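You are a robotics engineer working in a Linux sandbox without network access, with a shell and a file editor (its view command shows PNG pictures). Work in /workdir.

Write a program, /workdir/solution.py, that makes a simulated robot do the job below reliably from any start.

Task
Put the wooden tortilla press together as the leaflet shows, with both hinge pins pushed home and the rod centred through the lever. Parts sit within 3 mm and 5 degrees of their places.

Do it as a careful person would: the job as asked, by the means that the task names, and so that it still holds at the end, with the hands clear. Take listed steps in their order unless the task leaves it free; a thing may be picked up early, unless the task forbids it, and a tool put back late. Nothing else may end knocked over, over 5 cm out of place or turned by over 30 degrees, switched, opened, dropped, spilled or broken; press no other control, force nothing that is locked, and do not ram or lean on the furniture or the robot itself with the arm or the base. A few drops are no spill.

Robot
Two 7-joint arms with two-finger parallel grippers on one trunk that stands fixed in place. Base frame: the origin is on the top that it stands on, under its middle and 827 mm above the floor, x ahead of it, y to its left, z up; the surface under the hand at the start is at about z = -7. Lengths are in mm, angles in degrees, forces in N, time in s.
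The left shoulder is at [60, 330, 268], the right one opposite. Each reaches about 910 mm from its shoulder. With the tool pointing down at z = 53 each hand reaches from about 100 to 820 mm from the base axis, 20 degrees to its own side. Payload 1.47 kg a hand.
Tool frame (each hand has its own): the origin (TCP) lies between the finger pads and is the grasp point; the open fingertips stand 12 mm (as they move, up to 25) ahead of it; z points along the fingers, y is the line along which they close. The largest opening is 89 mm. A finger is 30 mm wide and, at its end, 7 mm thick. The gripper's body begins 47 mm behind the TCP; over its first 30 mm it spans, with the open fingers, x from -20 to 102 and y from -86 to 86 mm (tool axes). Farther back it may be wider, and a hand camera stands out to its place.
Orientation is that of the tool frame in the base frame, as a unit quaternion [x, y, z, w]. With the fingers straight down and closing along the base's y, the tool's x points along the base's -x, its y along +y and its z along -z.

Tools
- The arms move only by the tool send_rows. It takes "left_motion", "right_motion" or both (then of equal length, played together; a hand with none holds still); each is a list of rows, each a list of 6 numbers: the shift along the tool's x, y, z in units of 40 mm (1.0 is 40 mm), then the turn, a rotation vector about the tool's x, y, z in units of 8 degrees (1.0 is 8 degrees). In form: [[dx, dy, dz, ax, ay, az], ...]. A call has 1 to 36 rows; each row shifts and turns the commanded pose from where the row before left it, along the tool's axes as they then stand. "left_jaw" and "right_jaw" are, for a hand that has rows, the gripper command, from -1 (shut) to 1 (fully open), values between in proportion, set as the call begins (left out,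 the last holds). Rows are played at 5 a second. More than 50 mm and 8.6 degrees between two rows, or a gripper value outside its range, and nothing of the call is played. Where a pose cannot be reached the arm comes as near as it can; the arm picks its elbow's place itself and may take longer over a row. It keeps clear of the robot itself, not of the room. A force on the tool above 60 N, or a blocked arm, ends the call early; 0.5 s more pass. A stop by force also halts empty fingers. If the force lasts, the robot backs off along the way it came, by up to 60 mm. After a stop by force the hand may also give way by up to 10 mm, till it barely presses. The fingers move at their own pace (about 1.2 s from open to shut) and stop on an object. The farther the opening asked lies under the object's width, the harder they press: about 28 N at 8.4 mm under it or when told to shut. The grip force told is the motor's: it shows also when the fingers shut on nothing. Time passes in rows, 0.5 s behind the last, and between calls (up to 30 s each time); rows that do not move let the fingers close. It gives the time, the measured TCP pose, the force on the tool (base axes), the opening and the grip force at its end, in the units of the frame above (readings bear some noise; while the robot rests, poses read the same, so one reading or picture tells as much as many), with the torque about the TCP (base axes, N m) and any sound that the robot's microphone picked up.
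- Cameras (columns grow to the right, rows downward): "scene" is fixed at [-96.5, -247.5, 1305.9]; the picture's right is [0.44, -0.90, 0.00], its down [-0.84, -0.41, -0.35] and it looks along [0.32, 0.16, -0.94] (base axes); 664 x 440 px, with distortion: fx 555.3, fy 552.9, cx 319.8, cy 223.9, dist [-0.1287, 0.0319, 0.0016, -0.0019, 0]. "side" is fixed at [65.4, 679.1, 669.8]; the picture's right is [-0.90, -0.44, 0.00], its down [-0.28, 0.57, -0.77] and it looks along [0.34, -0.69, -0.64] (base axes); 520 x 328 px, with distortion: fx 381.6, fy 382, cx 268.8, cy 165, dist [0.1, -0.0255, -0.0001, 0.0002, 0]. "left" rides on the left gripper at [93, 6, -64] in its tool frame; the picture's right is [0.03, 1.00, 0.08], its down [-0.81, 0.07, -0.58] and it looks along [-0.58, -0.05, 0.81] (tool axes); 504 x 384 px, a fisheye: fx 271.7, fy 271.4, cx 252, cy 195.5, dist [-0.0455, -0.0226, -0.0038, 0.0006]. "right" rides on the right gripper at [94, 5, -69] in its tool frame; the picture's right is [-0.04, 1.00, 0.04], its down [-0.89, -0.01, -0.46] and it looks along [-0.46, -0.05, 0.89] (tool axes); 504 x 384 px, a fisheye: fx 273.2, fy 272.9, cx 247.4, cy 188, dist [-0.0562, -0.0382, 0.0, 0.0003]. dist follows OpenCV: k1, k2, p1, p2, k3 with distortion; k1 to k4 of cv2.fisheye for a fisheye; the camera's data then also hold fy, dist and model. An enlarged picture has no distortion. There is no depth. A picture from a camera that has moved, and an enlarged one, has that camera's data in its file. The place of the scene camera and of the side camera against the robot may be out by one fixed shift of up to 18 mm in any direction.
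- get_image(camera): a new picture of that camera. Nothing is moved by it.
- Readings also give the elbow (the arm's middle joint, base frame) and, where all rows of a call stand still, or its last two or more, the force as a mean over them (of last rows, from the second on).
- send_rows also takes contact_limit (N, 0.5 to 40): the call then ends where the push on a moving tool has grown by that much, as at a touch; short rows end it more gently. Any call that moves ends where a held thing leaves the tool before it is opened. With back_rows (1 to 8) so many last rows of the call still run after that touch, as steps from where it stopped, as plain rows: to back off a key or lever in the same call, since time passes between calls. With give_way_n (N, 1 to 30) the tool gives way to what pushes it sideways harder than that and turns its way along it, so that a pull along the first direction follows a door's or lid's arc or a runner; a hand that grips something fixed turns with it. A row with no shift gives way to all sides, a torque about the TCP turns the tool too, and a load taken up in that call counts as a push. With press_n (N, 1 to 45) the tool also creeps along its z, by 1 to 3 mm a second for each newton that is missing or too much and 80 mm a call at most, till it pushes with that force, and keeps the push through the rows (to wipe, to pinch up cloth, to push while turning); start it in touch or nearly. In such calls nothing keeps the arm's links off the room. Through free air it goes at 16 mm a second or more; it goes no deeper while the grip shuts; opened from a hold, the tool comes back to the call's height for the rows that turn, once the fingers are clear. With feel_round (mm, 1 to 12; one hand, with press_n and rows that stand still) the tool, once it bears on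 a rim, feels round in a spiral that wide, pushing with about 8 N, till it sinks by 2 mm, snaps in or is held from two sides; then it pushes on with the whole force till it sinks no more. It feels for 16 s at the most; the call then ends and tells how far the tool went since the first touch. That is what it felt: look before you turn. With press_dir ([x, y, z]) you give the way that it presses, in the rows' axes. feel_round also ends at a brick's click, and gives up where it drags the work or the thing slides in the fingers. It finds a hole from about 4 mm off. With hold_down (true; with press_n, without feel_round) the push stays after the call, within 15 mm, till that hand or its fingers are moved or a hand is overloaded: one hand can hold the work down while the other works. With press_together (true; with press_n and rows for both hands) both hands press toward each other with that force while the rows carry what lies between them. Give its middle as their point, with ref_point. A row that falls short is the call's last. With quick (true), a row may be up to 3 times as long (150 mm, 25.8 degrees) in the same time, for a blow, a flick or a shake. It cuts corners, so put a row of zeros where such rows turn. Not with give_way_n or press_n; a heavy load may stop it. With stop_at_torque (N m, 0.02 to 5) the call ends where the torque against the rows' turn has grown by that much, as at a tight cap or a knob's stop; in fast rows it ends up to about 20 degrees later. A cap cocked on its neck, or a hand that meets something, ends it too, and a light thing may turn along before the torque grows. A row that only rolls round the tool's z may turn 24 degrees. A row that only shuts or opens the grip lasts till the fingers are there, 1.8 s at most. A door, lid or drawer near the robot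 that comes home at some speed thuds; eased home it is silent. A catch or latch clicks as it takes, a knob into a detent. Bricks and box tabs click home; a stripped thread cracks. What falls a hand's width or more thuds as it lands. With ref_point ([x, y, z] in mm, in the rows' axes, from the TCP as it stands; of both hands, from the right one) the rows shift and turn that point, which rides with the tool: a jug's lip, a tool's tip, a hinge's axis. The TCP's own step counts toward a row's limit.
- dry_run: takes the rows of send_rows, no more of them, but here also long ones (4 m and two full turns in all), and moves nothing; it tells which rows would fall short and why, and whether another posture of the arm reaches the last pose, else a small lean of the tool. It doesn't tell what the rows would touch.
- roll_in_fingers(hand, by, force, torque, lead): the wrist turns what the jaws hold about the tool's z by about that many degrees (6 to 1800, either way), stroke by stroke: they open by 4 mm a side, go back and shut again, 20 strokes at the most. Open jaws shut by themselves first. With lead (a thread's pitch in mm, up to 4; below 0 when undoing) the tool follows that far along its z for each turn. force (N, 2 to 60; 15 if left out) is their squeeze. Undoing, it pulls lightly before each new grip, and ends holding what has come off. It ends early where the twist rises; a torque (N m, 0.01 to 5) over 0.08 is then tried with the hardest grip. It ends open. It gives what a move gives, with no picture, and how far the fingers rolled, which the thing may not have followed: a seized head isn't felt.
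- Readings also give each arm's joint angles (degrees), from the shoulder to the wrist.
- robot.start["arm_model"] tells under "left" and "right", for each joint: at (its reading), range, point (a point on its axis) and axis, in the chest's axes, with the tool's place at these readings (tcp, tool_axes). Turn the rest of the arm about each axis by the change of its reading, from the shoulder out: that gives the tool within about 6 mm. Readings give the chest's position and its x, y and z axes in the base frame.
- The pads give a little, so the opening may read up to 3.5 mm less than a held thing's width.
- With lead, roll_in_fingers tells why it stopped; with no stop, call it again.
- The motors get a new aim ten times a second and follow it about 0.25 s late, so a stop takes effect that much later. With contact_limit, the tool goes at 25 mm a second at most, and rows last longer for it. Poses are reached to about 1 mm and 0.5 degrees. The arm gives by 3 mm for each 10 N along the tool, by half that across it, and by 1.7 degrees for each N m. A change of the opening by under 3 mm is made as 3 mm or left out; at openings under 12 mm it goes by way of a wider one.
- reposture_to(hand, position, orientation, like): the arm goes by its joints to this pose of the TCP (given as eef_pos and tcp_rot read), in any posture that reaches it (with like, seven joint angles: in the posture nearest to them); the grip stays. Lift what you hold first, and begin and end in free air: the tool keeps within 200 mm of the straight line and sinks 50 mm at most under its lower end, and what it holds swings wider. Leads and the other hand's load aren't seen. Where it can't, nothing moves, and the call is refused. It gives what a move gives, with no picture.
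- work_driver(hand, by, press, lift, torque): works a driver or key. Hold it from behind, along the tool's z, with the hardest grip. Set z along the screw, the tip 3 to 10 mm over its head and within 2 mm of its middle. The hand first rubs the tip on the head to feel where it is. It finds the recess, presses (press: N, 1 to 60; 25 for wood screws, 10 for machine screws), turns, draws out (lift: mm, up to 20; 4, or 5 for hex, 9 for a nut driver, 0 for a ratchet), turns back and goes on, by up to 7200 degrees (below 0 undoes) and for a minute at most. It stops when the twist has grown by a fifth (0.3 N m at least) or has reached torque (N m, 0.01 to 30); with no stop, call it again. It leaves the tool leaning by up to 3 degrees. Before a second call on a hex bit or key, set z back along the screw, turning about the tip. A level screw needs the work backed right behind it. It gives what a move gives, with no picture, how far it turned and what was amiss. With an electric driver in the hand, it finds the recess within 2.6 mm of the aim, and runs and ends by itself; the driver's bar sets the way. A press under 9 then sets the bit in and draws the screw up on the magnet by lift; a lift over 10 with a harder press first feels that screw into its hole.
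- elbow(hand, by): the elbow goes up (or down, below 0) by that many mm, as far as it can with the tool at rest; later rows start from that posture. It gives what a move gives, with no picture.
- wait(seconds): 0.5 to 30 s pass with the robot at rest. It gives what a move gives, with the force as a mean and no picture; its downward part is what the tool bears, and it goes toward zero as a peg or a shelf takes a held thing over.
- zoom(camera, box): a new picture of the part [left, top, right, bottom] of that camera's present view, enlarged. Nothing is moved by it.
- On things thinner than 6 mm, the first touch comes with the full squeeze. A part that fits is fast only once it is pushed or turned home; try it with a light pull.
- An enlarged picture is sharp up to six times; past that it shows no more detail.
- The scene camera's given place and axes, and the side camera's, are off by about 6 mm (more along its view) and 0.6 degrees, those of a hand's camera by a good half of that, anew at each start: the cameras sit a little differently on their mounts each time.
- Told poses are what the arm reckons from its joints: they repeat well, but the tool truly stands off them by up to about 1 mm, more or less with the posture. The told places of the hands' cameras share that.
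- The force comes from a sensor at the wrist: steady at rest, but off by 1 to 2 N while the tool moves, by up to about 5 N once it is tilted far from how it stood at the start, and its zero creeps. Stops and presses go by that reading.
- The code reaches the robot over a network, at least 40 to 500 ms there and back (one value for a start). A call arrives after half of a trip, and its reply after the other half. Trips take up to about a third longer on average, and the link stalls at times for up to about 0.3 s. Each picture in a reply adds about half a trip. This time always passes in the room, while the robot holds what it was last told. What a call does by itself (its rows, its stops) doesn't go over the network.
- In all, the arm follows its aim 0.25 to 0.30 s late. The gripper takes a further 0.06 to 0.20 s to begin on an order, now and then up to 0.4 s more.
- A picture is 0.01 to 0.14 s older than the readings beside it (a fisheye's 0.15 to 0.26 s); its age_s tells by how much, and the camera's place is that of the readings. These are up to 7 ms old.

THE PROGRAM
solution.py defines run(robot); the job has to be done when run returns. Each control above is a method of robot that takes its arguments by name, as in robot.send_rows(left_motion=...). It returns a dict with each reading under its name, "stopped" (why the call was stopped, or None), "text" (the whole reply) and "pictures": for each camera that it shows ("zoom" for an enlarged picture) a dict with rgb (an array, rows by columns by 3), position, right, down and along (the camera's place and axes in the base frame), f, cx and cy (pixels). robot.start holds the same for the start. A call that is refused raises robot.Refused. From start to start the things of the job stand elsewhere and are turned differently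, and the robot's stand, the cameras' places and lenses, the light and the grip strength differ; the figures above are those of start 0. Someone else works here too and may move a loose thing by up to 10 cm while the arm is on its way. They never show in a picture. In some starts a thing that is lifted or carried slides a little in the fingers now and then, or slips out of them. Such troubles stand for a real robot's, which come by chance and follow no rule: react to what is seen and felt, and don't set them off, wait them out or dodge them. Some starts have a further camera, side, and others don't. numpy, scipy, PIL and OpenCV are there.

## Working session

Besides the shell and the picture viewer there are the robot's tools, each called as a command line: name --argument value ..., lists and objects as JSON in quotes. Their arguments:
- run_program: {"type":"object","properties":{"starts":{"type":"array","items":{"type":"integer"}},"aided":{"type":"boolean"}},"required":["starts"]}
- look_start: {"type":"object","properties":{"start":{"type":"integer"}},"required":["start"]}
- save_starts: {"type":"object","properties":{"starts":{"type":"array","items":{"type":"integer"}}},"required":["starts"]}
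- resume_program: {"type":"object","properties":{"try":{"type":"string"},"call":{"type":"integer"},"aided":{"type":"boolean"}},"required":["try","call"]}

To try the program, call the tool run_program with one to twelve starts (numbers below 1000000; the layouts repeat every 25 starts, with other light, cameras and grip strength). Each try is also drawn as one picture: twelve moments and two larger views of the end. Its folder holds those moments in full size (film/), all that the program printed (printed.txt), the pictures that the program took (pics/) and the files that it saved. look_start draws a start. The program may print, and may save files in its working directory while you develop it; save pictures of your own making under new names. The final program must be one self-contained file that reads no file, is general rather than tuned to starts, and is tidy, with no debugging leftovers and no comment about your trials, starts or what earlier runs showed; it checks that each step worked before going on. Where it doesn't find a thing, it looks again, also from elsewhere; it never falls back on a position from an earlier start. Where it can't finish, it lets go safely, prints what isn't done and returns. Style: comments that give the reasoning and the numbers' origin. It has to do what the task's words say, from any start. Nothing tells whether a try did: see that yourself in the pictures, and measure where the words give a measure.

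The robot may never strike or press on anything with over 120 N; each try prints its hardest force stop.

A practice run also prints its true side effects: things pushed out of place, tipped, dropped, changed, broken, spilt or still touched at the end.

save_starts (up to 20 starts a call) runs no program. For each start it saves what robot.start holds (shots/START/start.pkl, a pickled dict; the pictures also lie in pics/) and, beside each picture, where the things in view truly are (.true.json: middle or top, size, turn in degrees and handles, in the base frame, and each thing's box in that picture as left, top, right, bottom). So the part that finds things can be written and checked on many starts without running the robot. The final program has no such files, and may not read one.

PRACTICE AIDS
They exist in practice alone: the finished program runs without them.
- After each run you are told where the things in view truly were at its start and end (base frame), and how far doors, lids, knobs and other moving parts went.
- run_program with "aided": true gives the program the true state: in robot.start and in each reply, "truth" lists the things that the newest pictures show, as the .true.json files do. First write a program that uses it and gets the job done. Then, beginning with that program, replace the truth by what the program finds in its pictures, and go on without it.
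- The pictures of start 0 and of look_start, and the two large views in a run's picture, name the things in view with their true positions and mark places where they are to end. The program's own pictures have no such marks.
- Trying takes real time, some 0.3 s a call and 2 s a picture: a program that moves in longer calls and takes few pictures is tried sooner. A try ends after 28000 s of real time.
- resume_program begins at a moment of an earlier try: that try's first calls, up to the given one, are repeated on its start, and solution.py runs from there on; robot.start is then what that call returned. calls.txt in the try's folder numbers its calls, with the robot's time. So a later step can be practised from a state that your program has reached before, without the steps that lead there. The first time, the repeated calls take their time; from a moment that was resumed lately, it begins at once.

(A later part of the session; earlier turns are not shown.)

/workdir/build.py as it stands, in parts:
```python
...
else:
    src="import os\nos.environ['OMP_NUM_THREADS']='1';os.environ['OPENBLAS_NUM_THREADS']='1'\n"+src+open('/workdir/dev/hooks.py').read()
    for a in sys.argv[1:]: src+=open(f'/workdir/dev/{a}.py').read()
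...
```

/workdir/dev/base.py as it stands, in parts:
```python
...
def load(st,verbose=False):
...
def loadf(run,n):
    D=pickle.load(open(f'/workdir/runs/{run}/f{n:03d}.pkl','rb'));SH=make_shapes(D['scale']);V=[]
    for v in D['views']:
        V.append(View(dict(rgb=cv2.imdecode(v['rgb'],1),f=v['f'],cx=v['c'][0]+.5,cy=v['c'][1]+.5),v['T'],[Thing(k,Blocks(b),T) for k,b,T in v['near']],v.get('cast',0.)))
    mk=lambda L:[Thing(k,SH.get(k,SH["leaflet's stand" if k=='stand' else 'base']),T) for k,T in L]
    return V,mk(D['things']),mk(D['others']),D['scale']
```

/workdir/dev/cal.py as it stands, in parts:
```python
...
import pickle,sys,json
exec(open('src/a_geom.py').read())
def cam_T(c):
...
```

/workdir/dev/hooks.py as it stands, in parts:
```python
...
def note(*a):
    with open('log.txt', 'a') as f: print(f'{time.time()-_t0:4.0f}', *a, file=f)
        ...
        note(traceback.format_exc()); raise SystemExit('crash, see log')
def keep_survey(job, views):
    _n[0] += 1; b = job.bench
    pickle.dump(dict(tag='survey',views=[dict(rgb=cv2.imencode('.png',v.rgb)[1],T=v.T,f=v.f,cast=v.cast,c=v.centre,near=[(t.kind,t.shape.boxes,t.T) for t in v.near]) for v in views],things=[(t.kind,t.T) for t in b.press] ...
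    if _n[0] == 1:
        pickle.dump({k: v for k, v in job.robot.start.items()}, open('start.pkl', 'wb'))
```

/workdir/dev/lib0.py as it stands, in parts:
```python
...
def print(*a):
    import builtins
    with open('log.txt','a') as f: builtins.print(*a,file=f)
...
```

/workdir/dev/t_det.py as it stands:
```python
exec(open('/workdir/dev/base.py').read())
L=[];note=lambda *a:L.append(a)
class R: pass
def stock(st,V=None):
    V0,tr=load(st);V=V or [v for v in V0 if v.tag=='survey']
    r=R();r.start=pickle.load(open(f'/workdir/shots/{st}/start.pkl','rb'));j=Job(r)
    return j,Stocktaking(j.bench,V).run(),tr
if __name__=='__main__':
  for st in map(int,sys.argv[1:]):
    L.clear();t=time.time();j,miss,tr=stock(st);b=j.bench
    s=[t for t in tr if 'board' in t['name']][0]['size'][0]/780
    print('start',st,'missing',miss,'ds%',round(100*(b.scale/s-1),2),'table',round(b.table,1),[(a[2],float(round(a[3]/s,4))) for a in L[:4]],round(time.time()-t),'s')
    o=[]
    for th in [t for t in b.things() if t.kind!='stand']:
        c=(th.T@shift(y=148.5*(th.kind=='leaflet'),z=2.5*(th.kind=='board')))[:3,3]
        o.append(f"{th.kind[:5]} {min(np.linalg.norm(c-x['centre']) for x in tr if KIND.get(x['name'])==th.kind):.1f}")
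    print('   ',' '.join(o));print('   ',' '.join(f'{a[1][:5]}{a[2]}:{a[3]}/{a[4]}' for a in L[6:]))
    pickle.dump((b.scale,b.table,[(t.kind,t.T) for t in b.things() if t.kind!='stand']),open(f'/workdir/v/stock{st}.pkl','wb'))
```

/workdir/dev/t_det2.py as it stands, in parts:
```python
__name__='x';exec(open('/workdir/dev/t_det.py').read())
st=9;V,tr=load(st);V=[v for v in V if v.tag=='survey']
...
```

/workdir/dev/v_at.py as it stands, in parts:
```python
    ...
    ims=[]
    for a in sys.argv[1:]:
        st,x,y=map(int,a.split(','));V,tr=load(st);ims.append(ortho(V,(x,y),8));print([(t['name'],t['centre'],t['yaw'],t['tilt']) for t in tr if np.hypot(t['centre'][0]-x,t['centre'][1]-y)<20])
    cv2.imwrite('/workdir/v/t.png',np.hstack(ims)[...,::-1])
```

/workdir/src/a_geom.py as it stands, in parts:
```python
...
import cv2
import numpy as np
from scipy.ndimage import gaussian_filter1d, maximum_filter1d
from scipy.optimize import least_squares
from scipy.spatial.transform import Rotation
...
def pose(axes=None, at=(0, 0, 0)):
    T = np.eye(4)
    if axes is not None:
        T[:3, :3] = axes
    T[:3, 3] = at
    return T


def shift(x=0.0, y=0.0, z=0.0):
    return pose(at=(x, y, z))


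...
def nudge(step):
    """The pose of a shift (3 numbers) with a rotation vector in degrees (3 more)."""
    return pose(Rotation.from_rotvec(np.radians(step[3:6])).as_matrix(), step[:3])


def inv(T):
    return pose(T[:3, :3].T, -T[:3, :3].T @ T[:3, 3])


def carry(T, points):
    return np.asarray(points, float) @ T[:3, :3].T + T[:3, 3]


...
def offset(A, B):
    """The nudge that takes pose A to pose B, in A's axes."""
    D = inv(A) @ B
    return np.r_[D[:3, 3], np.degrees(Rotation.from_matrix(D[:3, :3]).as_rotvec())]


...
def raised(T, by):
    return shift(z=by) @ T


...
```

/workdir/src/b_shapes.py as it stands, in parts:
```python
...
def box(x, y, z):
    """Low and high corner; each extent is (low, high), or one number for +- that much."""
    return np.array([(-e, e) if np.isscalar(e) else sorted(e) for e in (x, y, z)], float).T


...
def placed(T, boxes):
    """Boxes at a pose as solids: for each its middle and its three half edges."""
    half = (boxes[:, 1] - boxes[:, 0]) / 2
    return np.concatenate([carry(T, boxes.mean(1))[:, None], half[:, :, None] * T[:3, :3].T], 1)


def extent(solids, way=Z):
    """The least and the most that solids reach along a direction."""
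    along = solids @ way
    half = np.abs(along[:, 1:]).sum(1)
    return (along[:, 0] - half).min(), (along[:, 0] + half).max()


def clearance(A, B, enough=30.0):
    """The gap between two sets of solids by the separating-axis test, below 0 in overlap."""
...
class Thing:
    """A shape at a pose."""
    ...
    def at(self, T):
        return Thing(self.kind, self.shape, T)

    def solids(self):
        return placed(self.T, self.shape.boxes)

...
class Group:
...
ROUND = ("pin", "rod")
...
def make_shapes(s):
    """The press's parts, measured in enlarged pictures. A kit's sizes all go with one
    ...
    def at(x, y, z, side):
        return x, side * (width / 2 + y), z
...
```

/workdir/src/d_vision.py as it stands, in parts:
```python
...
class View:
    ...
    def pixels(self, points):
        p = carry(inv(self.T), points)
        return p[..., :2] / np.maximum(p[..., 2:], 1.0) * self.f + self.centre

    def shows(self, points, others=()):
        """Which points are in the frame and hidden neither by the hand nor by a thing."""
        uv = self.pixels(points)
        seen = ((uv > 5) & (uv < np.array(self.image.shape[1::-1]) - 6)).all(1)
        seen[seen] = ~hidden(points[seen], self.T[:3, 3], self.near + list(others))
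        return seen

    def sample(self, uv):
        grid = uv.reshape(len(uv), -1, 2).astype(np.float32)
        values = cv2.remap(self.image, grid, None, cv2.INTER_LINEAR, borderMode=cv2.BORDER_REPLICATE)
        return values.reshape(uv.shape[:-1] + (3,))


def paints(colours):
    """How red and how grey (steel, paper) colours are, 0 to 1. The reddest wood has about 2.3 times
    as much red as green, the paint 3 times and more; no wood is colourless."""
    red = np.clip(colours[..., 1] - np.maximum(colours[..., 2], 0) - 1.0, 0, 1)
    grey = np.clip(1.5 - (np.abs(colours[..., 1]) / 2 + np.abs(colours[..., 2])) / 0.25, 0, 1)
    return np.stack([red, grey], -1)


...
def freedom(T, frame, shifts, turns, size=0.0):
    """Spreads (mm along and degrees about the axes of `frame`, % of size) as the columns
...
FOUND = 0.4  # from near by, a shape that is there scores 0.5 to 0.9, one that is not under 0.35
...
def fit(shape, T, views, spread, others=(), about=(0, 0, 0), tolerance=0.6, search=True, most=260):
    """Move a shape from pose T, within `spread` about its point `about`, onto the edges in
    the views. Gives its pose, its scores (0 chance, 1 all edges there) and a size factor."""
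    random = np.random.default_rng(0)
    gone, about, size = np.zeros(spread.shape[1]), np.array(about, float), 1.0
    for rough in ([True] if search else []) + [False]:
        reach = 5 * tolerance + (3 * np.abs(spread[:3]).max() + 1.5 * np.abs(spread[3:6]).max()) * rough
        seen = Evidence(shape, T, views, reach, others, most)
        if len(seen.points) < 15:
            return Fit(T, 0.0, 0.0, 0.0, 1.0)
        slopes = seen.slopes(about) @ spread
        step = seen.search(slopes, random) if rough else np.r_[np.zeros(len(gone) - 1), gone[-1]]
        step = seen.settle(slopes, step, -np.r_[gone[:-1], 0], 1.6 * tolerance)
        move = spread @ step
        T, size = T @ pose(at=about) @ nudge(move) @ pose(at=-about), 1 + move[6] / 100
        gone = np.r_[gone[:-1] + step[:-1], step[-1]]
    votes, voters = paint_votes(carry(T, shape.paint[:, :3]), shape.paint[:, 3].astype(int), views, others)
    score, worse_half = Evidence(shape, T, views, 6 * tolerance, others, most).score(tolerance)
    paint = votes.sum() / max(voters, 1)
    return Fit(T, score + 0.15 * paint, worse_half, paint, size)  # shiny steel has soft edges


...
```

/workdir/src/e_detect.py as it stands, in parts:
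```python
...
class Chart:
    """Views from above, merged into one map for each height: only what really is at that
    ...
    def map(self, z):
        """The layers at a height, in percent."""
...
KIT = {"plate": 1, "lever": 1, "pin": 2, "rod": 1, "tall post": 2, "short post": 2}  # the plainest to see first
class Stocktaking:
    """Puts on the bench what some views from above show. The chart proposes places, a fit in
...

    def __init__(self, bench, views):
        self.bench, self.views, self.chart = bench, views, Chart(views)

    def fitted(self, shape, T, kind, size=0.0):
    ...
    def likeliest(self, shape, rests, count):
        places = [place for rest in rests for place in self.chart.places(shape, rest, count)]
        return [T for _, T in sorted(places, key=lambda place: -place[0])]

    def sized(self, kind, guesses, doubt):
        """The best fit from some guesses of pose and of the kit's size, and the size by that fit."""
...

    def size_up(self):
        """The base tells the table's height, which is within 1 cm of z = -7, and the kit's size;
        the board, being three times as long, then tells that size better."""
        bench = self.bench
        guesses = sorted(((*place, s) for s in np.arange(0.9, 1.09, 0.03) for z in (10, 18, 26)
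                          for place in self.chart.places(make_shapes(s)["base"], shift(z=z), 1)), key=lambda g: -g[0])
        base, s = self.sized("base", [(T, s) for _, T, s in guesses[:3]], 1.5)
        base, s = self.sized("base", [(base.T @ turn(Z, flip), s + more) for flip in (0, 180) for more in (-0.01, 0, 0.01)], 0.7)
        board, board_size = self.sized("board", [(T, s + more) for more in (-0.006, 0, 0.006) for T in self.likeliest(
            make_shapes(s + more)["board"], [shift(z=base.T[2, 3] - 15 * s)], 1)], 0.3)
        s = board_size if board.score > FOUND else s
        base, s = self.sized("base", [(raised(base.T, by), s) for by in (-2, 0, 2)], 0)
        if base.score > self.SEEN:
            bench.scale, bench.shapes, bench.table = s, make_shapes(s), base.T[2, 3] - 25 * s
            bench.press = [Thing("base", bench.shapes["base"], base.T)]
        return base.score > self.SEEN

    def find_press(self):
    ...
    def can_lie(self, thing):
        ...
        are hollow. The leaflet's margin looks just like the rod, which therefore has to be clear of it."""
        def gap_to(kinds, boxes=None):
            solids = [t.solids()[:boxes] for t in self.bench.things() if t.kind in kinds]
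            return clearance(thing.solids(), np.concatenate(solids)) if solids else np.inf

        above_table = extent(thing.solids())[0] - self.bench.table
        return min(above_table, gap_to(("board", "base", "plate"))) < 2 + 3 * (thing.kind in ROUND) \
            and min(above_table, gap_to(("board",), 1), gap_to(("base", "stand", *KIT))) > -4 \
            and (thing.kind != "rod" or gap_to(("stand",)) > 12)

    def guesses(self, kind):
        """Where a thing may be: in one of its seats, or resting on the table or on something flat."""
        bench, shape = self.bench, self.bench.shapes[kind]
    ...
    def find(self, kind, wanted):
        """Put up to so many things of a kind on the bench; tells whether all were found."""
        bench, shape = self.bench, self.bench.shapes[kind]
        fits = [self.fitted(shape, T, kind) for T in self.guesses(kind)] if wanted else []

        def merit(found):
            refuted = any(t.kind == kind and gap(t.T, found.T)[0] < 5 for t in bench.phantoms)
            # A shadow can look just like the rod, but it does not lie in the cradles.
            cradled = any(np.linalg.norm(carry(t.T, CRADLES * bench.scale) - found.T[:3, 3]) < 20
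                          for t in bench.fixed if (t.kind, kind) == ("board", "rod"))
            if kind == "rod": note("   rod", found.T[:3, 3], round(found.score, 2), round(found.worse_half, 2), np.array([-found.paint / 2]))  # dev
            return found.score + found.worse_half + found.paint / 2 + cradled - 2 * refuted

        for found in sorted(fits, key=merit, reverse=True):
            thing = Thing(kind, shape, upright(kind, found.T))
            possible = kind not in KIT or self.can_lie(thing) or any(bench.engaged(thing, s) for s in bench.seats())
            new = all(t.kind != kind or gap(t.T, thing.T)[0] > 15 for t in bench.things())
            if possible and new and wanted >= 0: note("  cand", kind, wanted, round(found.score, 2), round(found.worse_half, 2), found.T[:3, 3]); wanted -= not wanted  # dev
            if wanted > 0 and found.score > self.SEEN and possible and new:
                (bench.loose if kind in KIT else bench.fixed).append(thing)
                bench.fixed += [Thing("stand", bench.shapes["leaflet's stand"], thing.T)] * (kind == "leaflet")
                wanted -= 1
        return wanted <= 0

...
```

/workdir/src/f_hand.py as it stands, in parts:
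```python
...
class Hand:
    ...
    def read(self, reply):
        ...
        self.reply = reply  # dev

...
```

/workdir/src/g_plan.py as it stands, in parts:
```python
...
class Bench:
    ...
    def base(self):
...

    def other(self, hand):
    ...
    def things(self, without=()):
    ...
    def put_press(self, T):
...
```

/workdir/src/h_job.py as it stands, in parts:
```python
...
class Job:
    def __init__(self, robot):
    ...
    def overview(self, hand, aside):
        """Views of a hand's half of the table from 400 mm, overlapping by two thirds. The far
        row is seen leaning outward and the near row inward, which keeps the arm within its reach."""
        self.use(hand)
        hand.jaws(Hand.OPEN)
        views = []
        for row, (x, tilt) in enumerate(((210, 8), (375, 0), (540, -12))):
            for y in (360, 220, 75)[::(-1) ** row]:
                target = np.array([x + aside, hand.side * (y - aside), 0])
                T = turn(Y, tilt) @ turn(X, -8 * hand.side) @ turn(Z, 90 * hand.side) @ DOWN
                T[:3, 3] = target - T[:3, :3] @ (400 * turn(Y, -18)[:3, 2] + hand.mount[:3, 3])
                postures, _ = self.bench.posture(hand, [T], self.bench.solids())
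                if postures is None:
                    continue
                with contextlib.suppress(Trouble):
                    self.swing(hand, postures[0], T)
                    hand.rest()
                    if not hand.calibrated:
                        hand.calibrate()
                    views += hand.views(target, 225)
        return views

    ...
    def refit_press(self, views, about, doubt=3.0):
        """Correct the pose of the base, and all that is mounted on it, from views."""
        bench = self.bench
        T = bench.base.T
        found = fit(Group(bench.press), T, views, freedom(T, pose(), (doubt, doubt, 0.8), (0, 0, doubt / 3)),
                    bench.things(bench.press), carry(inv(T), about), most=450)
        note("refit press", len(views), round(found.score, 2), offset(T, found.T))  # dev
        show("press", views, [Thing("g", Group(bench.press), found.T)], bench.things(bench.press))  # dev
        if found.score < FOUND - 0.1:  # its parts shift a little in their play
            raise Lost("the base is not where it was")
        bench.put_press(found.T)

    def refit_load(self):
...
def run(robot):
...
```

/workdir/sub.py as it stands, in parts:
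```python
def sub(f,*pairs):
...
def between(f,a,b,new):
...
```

View /workdir/runs/025_start4/f053_refit.jpg

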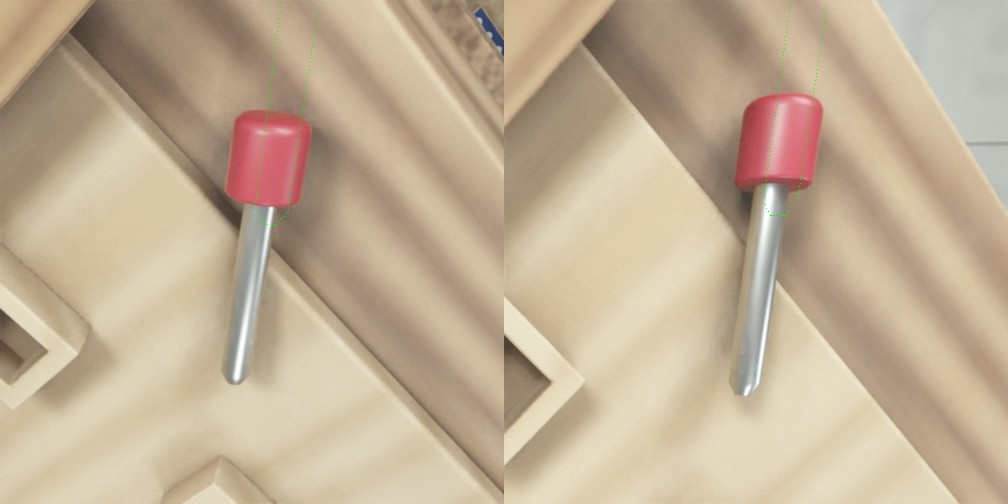

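```bash
cd /workdir && cat > dev/t_red.py <<'E'
exec(open('/workdir/dev/base.py').read())
im=np.zeros((500,900,3),np.float32);P=[];W=[]
for st in range(12):
    V,tr=load(st);V=[v for v in V if v.tag=='survey'];s,tb,Th=pickle.load(open(f'v/stock{st}.pkl','rb'));SH=make_shapes(s);Th=[Thing(k,SH[k],T) for k,T in Th]
    p=[];w=[]
    for v in V:
        for t in Th:
            O=[o for o in Th if o is not t]
            if t.kind in('pin','lever'):
                q=carry(t.T,t.shape.paint[1:11,:3]);p.append(v.sample(v.pixels(q))[v.shows(q,O)])
            if t.kind in('base','plate','lever','short post','tall post','board'):
                b=t.shape.boxes[0];q=carry(t.T,b[0]+3+np.random.rand(60,3)*(b[1]-b[0]-6));w.append(v.sample(v.pixels(q))[v.shows(q,O)])
    p=np.vstack(p);w=np.vstack(w);P.append(p);W.append(w)
    print(st,*[f'k{k}: paint {np.percentile(p[:,1]-k*p[:,2],[10,50]).round(2)} wood {np.percentile(w[:,1]-k*w[:,2],[90,99]).round(2)}' for k in (1,1.5,2)])
for A,c in ((W,(0,.03,.03)),(P,(0,0,.3))):
    A=np.vstack(A);np.add.at(im,(np.clip(350-A[:,2]*250,0,499).astype(int),np.clip(50+A[:,1]*250,0,899).astype(int)),c if A.shape[0]<30000 else (.1,.1,0))
im[350]=.3;im[:,50::250]=.3;im[100]=.3
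cv2.imwrite('v/a.png',(255*cv2.dilate(im,np.ones((2,2))).clip(0,1)**.5).astype('u1'))
E
python dev/t_red.py
```

```text
0 k1: paint [1.71 2.07] wood [0.65 0.83] k1.5: paint [1.75 2.12] wood [0.59 0.79] k2: paint [1.78 2.17] wood [0.54 0.75]
1 k1: paint [2.32 2.76] wood [0.73 0.89] k1.5: paint [2.41 2.88] wood [0.65 0.84] k2: paint [2.51 3.  ] wood [0.59 0.79]
2 k1: paint [1.19 1.47] wood [0.36 0.44] k1.5: paint [1.22 1.49] wood [0.24 0.34] k2: paint [1.25 1.53] wood [0.12 0.24]
3 k1: paint [1.61 2.32] wood [0.47 0.57] k1.5: paint [1.63 2.44] wood [0.34 0.47] k2: paint [1.65 2.56] wood [0.23 0.37]
4 k1: paint [1.19 1.53] wood [0.51 0.59] k1.5: paint [1.23 1.56] wood [0.46 0.54] k2: paint [1.28 1.6 ] wood [0.41 0.5 ]
5 k1: paint [1.99 2.24] wood [0.49 0.66] k1.5: paint [2.02 2.38] wood [0.33 0.56] k2: paint [2.03 2.53] wood [0.18 0.47]
6 k1: paint [1.04 1.41] wood [0.38 0.48] k1.5: paint [1.03 1.41] wood [0.28 0.37] k2: paint [1.03 1.4 ] wood [0.18 0.28]
7 k1: paint [1.08 1.41] wood [0.57 0.64] k1.5: paint [0.95 1.2 ] wood [0.44 0.53] k2: paint [0.8  0.99] wood [0.31 0.43]
8 k1: paint [1.75 2.15] wood [0.55 0.65] k1.5: paint [1.83 2.24] wood [0.45 0.53] k2: paint [1.9  2.35] wood [0.34 0.43]
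9 k1: paint [1.46 1.77] wood [0.81 0.9 ] k1.5: paint [1.38 1.66] wood [0.77 0.86] k2: paint [1.31 1.57] wood [0.73 0.83]
10 k1: paint [1.67 1.86] wood [0.68 0.78] k1.5: paint [1.64 1.81] wood [0.54 0.66] k2: paint [1.6  1.77] wood [0.4  0.54]
11 k1: paint [1.45 1.96] wood [0.51 0.6 ] k1.5: paint [1.38 2.01] wood [0.37 0.46] k2: paint [1.3  2.06] wood [0.24 0.34]
```

View /workdir/v/a.png

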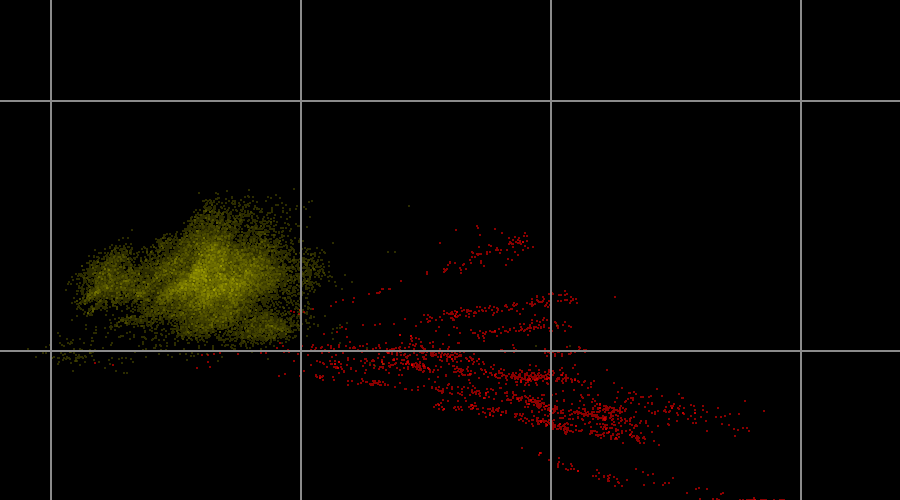

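```bash
cd /workdir && python - <<'E'
from sub import *
sub('src/a_geom.py',("""def inv(T):
    return pose(T[:3, :3].T, -T[:3, :3].T @ T[:3, 3])


""",""),("import numpy as np\n","import numpy as np\nfrom numpy.linalg import inv\n"))
between('src/d_vision.py','def paints(colours):','    grey = np.clip(','''def paints(colours):
    """How red and how grey (steel, paper) colours are, 0 to 1. The first colour difference exceeds
    the second by at most 0.9 in wood and at least 1.1 in the red paint; no wood is colourless."""
    red = np.clip(0.5 + (colours[..., 1] - colours[..., 2] - 1.0) / 0.4, 0, 1)
''')
sub('src/d_vision.py',("    paint = votes.sum() / max(voters, 1)\n","    paint = votes.sum() / max(voters, 1)\n"))
sub('src/e_detect.py',
("""    def __init__(self, bench, views):
        self.bench, self.views, self.chart = bench, views, Chart(views)
""","""    def __init__(self, bench, overviews):
        self.bench, self.overviews, self.views = bench, overviews, sum(overviews, [])
        self.chart = Chart(self.views)

    def reconcile(self, shape, T, size=0.0):
        \"\"\"The arms disagree by up to 2 mm, which a fit in the views of both takes for 3 mm of height.
        So fit a shape in each overview alone, and shift the views till it is in one place in all.\"\"\"
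        fits = [(fit(shape, T, views, freedom(T, pose(), (2, 2, 3), (0, 0, 0.4), size), tolerance=0.7), views)
                for views in self.overviews]
        note("  reconcile", *[(round(f.score, 2), round(f.size, 4), f.T[:3, 3]) for f, _ in fits])  # dev
        fits = [(found, views) for found, views in fits if found.score > FOUND]
        if not fits:
            return T, 1.0
        T = T @ nudge(np.mean([offset(T, found.T) for found, _ in fits], 0))
        for found, views in fits:
            for view in views:
                change = pose(at=(T - found.T)[:3, 3])
                view.T, view.near = change @ view.T, [thing.at(change @ thing.T) for thing in view.near]
        self.chart = Chart(self.views)
        return T, np.mean([found.size for found, _ in fits])
"""),
("""        board, board_size = self.sized("board", [(T, s + more) for more in (-0.006, 0, 0.006) for T in self.likeliest(
            make_shapes(s + more)["board"], [shift(z=base.T[2, 3] - 15 * s)], 1)], 0.3)
        s = board_size if board.score > FOUND else s
        base, s = self.sized("base", [(raised(base.T, by), s) for by in (-2, 0, 2)], 0)
        if base.score > self.SEEN:
            bench.scale, bench.shapes, bench.table = s, make_shapes(s), base.T[2, 3] - 25 * s
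            bench.press = [Thing("base", bench.shapes["base"], base.T)]
        return base.score > self.SEEN
""","""        if base.score < self.SEEN:
            return False
        place, size = self.reconcile(make_shapes(s)["base"], base.T, 0.5)
        s = round(s * size, 4)
        board, board_size = self.sized("board", [(T, s + more) for more in (-0.006, 0, 0.006) for T in self.likeliest(
            make_shapes(s + more)["board"], [shift(z=place[2, 3] - 15 * s)], 1)], 0.3)
        s = board_size if board.score > FOUND else s
        bench.scale, bench.shapes, bench.table = s, make_shapes(s), place[2, 3] - 25 * s
        bench.press = [Thing("base", bench.shapes["base"], place)]
        return True
"""),
("            bench.put_press(found.T)\n","            bench.put_press(self.reconcile(shape, found.T)[0])\n"),
("""            solids = [t.solids()[:boxes] for t in self.bench.things() if t.kind in kinds]
            return clearance(thing.solids(), np.concatenate(solids)) if solids else np.inf

        above_table = extent(thing.solids())[0] - self.bench.table
        return min(above_table, gap_to(("board", "base", "plate"))) < 2 + 3 * (thing.kind in ROUND) \\
            and min(above_table, gap_to(("board",), 1), gap_to(("base", "stand", *KIT))) > -4 \\
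            and (thing.kind != "rod" or gap_to(("stand",)) > 12)
""","""            solids = [t.solids()[:boxes] for t in self.bench.things() if t.kind in kinds]
            return clearance(own, np.concatenate(solids)) if solids else np.inf

        whole = thing.solids()
        bottom = extent(whole)[0]
        foot = whole if thing.kind in ROUND else placed(shift(*thing.T[:2, 3], bottom), box(3, 3, (0, 1))[None])
        return min(bottom - self.bench.table, gap_to(foot, ("board", "base", "plate"))) < 4 \\
            and min(bottom - self.bench.table, gap_to(whole, ("board",), 1), gap_to(whole, ("base", "stand", *KIT))) > -4 \\
            and (thing.kind != "rod" or gap_to(whole, ("stand",)) > 12)
"""),("def gap_to(kinds, boxes=None):","def gap_to(own, kinds, boxes=None):"),
("""            new = all(""","""            possible &= not len(shape.paint) or found.paint > 0.3
            new = all("""),
("if possible and new and wanted >= 0: note","if possible and new and wanted >= 0 and found.score > 0.25: note"))
sub('src/h_job.py',("""        views = []
        for _ in range(2):
            aside = next(self.asides)
            for hand in (self.hand, self.bench.other(self.hand)):
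                views += self.overview(hand, aside)
            missing = Stocktaking(self.bench, views).run()
            note("SURVEY", len(views), "missing", missing)  # dev
            keep_survey(self, views)  # dev
""","""        overviews = []
        for _ in range(2):
            aside = next(self.asides)
            overviews += [self.overview(hand, aside) for hand in (self.hand, self.bench.other(self.hand))]
            keep_survey(self, overviews)  # dev
            missing = Stocktaking(self.bench, overviews).run()
            note("SURVEY", len(overviews), "missing", missing)  # dev
"""))
sub('dev/hooks.py',("def keep_survey(job, views):\n    _n[0] += 1; b = job.bench","def keep_survey(job, overviews):\n    _n[0] += 1; b = job.bench; views = sum(overviews, [])"),("tag='survey',","tag='survey',sizes=[len(o) for o in overviews],table=b.table,"))
sub('dev/t_det.py',("return j,Stocktaking(j.bench,V).run(),tr","return j,Stocktaking(j.bench,[V[:9],V[9:18]]).run(),tr"),
("  for st in map(int,sys.argv[1:]):\n    L.clear();t=time.time();j,miss,tr=stock(st);b=j.bench","  for a in sys.argv[1:]:\n    st=int(a.split('start')[-1]);L.clear();t=time.time();j,miss,tr=stock(st,loadf(a,1)[0] if 'start' in a else None);b=j.bench"),
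("[(a[2],float(round(a[3]/s,4))) for a in L[:4]]","[float(a[2]) for a in L if 'sized' in a[0]]"),
("for a in L[6:]","for a in L if 'cand' in a[0] and a[1] in KIT"),("t.kind!='stand']:\n        c=","t.kind not in ('stand','leaflet')]:\n        c="))
E
cat > det.sh <<'E'
(python dev/t_det.py 025_start0 1 2 025_start3 025_start4 5 > /tmp/a.txt 2>&1 & python dev/t_det.py 6 7 8 9 025_start10 11 > /tmp/b.txt 2>&1; wait); cat /tmp/a.txt /tmp/b.txt | sed 's/\b0\././g'
E
timeout 570 bash det.sh
```

```text
start 0 missing [] ds% -.11 table -6.3 [.92, .92, .77] 42 s
    board .8 base 1.1 plate 1.4 lever 1.3 pin 1.0 pin 1.0 rod 1.1 tall  .7 tall  1.1 short 1.1 short .8
    plate1:.72/.63 lever1:.99/.76 pin2:.96/.68 pin1:.88/.52 rod1:.65/.35 rod0:.53/-.12 tall 2:.85/.77 tall 1:.84/.77 tall 0:.29/.17 short2:.86/.8 short1:.81/.71 short0:.36/.19
start 1 missing [] ds% -.07 table -4.9 [.24, .89, .77] 44 s
    board .9 base .9 plate 1.0 lever 1.1 pin 1.3 pin .9 rod 2.2 tall  .6 tall  1.4 short 1.2 short 1.0
    plate1:.67/.56 lever1:.9/.58 pin2:1.01/.79 pin1:.97/.69 rod1:.85/.65 rod0:.66/.18 tall 2:.87/.8 tall 1:.85/.75 tall 0:.56/.25 short2:.79/.71 short1:.79/.7 short0:.57/.27
start 2 missing [] ds% -.06 table -6.3 [.13, .77, .68] 43 s
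    board 1.2 base 1.6 plate 1.5 lever 2.2 pin .3 pin 2.8 rod 1.6 tall  1.4 tall  1.1 short 1.4 short .8
    plate1:.77/.69 lever1:.88/.67 pin2:.81/.54 pin1:.81/.42 rod1:.65/.29 rod0:.67/.09 tall 2:.77/.71 tall 1:.76/.71 tall 0:.41/.21 short2:.81/.74 short1:.72/.63 short0:.58/.32
start 3 missing [] ds% -.1 table -5.5 [.26, .81, .62] 45 s
    board 1.6 base 1.8 plate 2.0 lever 1.8 pin 1.1 pin 1.5 rod 1.7 tall  .9 tall  311.1 short 1.4 short 1.8
    plate1:.8/.74 lever1:.69/.41 pin2:1.03/.8 pin1:.75/.51 rod1:.65/.4 rod0:.53/-.01 tall 2:.57/.43 tall 1:.46/.28 tall 0:.38/.36 short2:.62/.55 short1:.65/.48 short0:.55/.21
start 4 missing [] ds% .03 table -.8 [.6, .64, .71] 49 s
    board 1.1 base .7 plate 1.4 lever 1.0 pin 1.2 pin 2.2 rod 1.7 tall  .8 tall  .9 short 1.5 short 1.3
    plate1:.57/.5 lever1:.8/.5 pin2:.65/.38 pin1:.68/.26 rod1:.62/.32 tall 2:.81/.78 tall 1:.61/.54 tall 0:.42/.08 short2:.82/.79 short1:.77/.71 short0:.59/.27
start 5 missing [] ds% .02 table -3.8 [.54, .74, .76] 48 s
    board 1.1 base 1.3 plate 1.0 lever .5 pin .5 pin 1.5 rod 2.9 tall  1.3 tall  .9 short 1.2 short .7
    plate1:.69/.59 lever1:.86/.59 pin2:.83/.47 pin1:.84/.4 rod1:.64/.38 rod0:.58/-.03 tall 2:.83/.74 tall 1:.79/.7 tall 0:.42/.21 short2:.86/.82 short1:.79/.72 short0:.57/.34
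start 6 missing [] ds% -.0 table -10.1 [.7, .78, .74] 42 s
    board 1.2 base 1.3 plate .6 lever 1.1 pin 1.0 pin .4 rod 1.0 tall  .7 tall  .9 short 1.7 short 1.2
    plate1:.71/.64 lever1:.83/.54 pin2:.79/.45 pin1:.76/.36 pin0:.32/-.11 rod1:.72/.38 rod0:.47/-.15 tall 2:.85/.75 tall 1:.83/.74 tall 0:.34/.2 short2:.83/.77 short1:.73/.62 short0:.44/.12
start 7 missing [] ds% .16 table -7.0 [.83, .84, .74] 44 s
    board 1.1 base 1.4 plate 1.3 lever 1.1 pin .9 pin 1.3 rod 1.2 tall  .3 tall  .7 short 1.2 short 1.1
    plate1:.71/.65 lever1:.95/.74 pin2:.78/.31 pin1:.67/.25 rod1:.79/.49 rod0:.53/-.02 tall 2:.83/.75 tall 1:.77/.66 tall 0:.39/.24 short2:.8/.71 short1:.72/.58 short0:.36/.17
start 8 missing [] ds% -.06 table -.9 [.28, .68, .66] 44 s
    board 1.5 base 1.4 plate 2.3 lever 1.6 pin 1.6 pin 1.7 rod 1.1 tall  .6 tall  2.1 short .9 short 1.1
    plate1:.69/.63 lever1:.88/.6 pin2:.85/.47 pin1:.79/.5 pin0:.28/.01 rod1:.5/.07 tall 2:.73/.65 tall 1:.71/.59 tall 0:.55/.32 short2:.82/.79 short1:.77/.7 short0:.55/.37
start 9 missing [] ds% -.04 table -10.0 [.56, .87, .8] 44 s
    board .4 base .9 plate 1.2 lever .5 pin .5 pin 1.3 rod 1.5 tall  1.0 tall  .7 short 1.1 short .8
    plate1:.73/.68 lever1:.96/.75 pin2:.9/.53 pin1:.78/.36 rod1:.63/.22 rod0:.57/-.06 tall 2:.91/.86 tall 1:.76/.61 tall 0:.59/.28 short2:.6/.4 short1:.6/.38 short0:.29/.16
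start 10 missing [] ds% -.12 table -1.8 [.51, .64, .79] 49 s
    board 1.0 base .6 plate .5 lever 1.1 pin 1.5 pin .8 rod 2.7 tall  .9 tall  1.0 short 1.2 short 2.0
    plate1:.75/.68 lever1:.86/.59 pin2:.9/.51 pin1:.83/.52 rod1:.62/.25 rod0:.7/.16 tall 2:.85/.76 tall 1:.82/.74 tall 0:.35/.21 short2:.78/.7 short1:.74/.58 short0:.35/.22
start 11 missing [] ds% -.13 table -8.8 [.62, .78, .75] 48 s
    board 1.3 base 1.6 plate 1.5 lever .6 pin 3.0 pin 1.0 rod 2.9 tall  1.5 tall  2.0 short 1.3 short 1.8
    plate1:.64/.54 lever1:.65/.29 pin2:1.07/.88 pin1:.86/.52 rod1:.73/.31 rod0:.53/-.09 tall 2:.84/.8 tall 1:.8/.7 tall 0:.65/.36 short2:.78/.71 short1:.62/.4 short0:.53/.26
```

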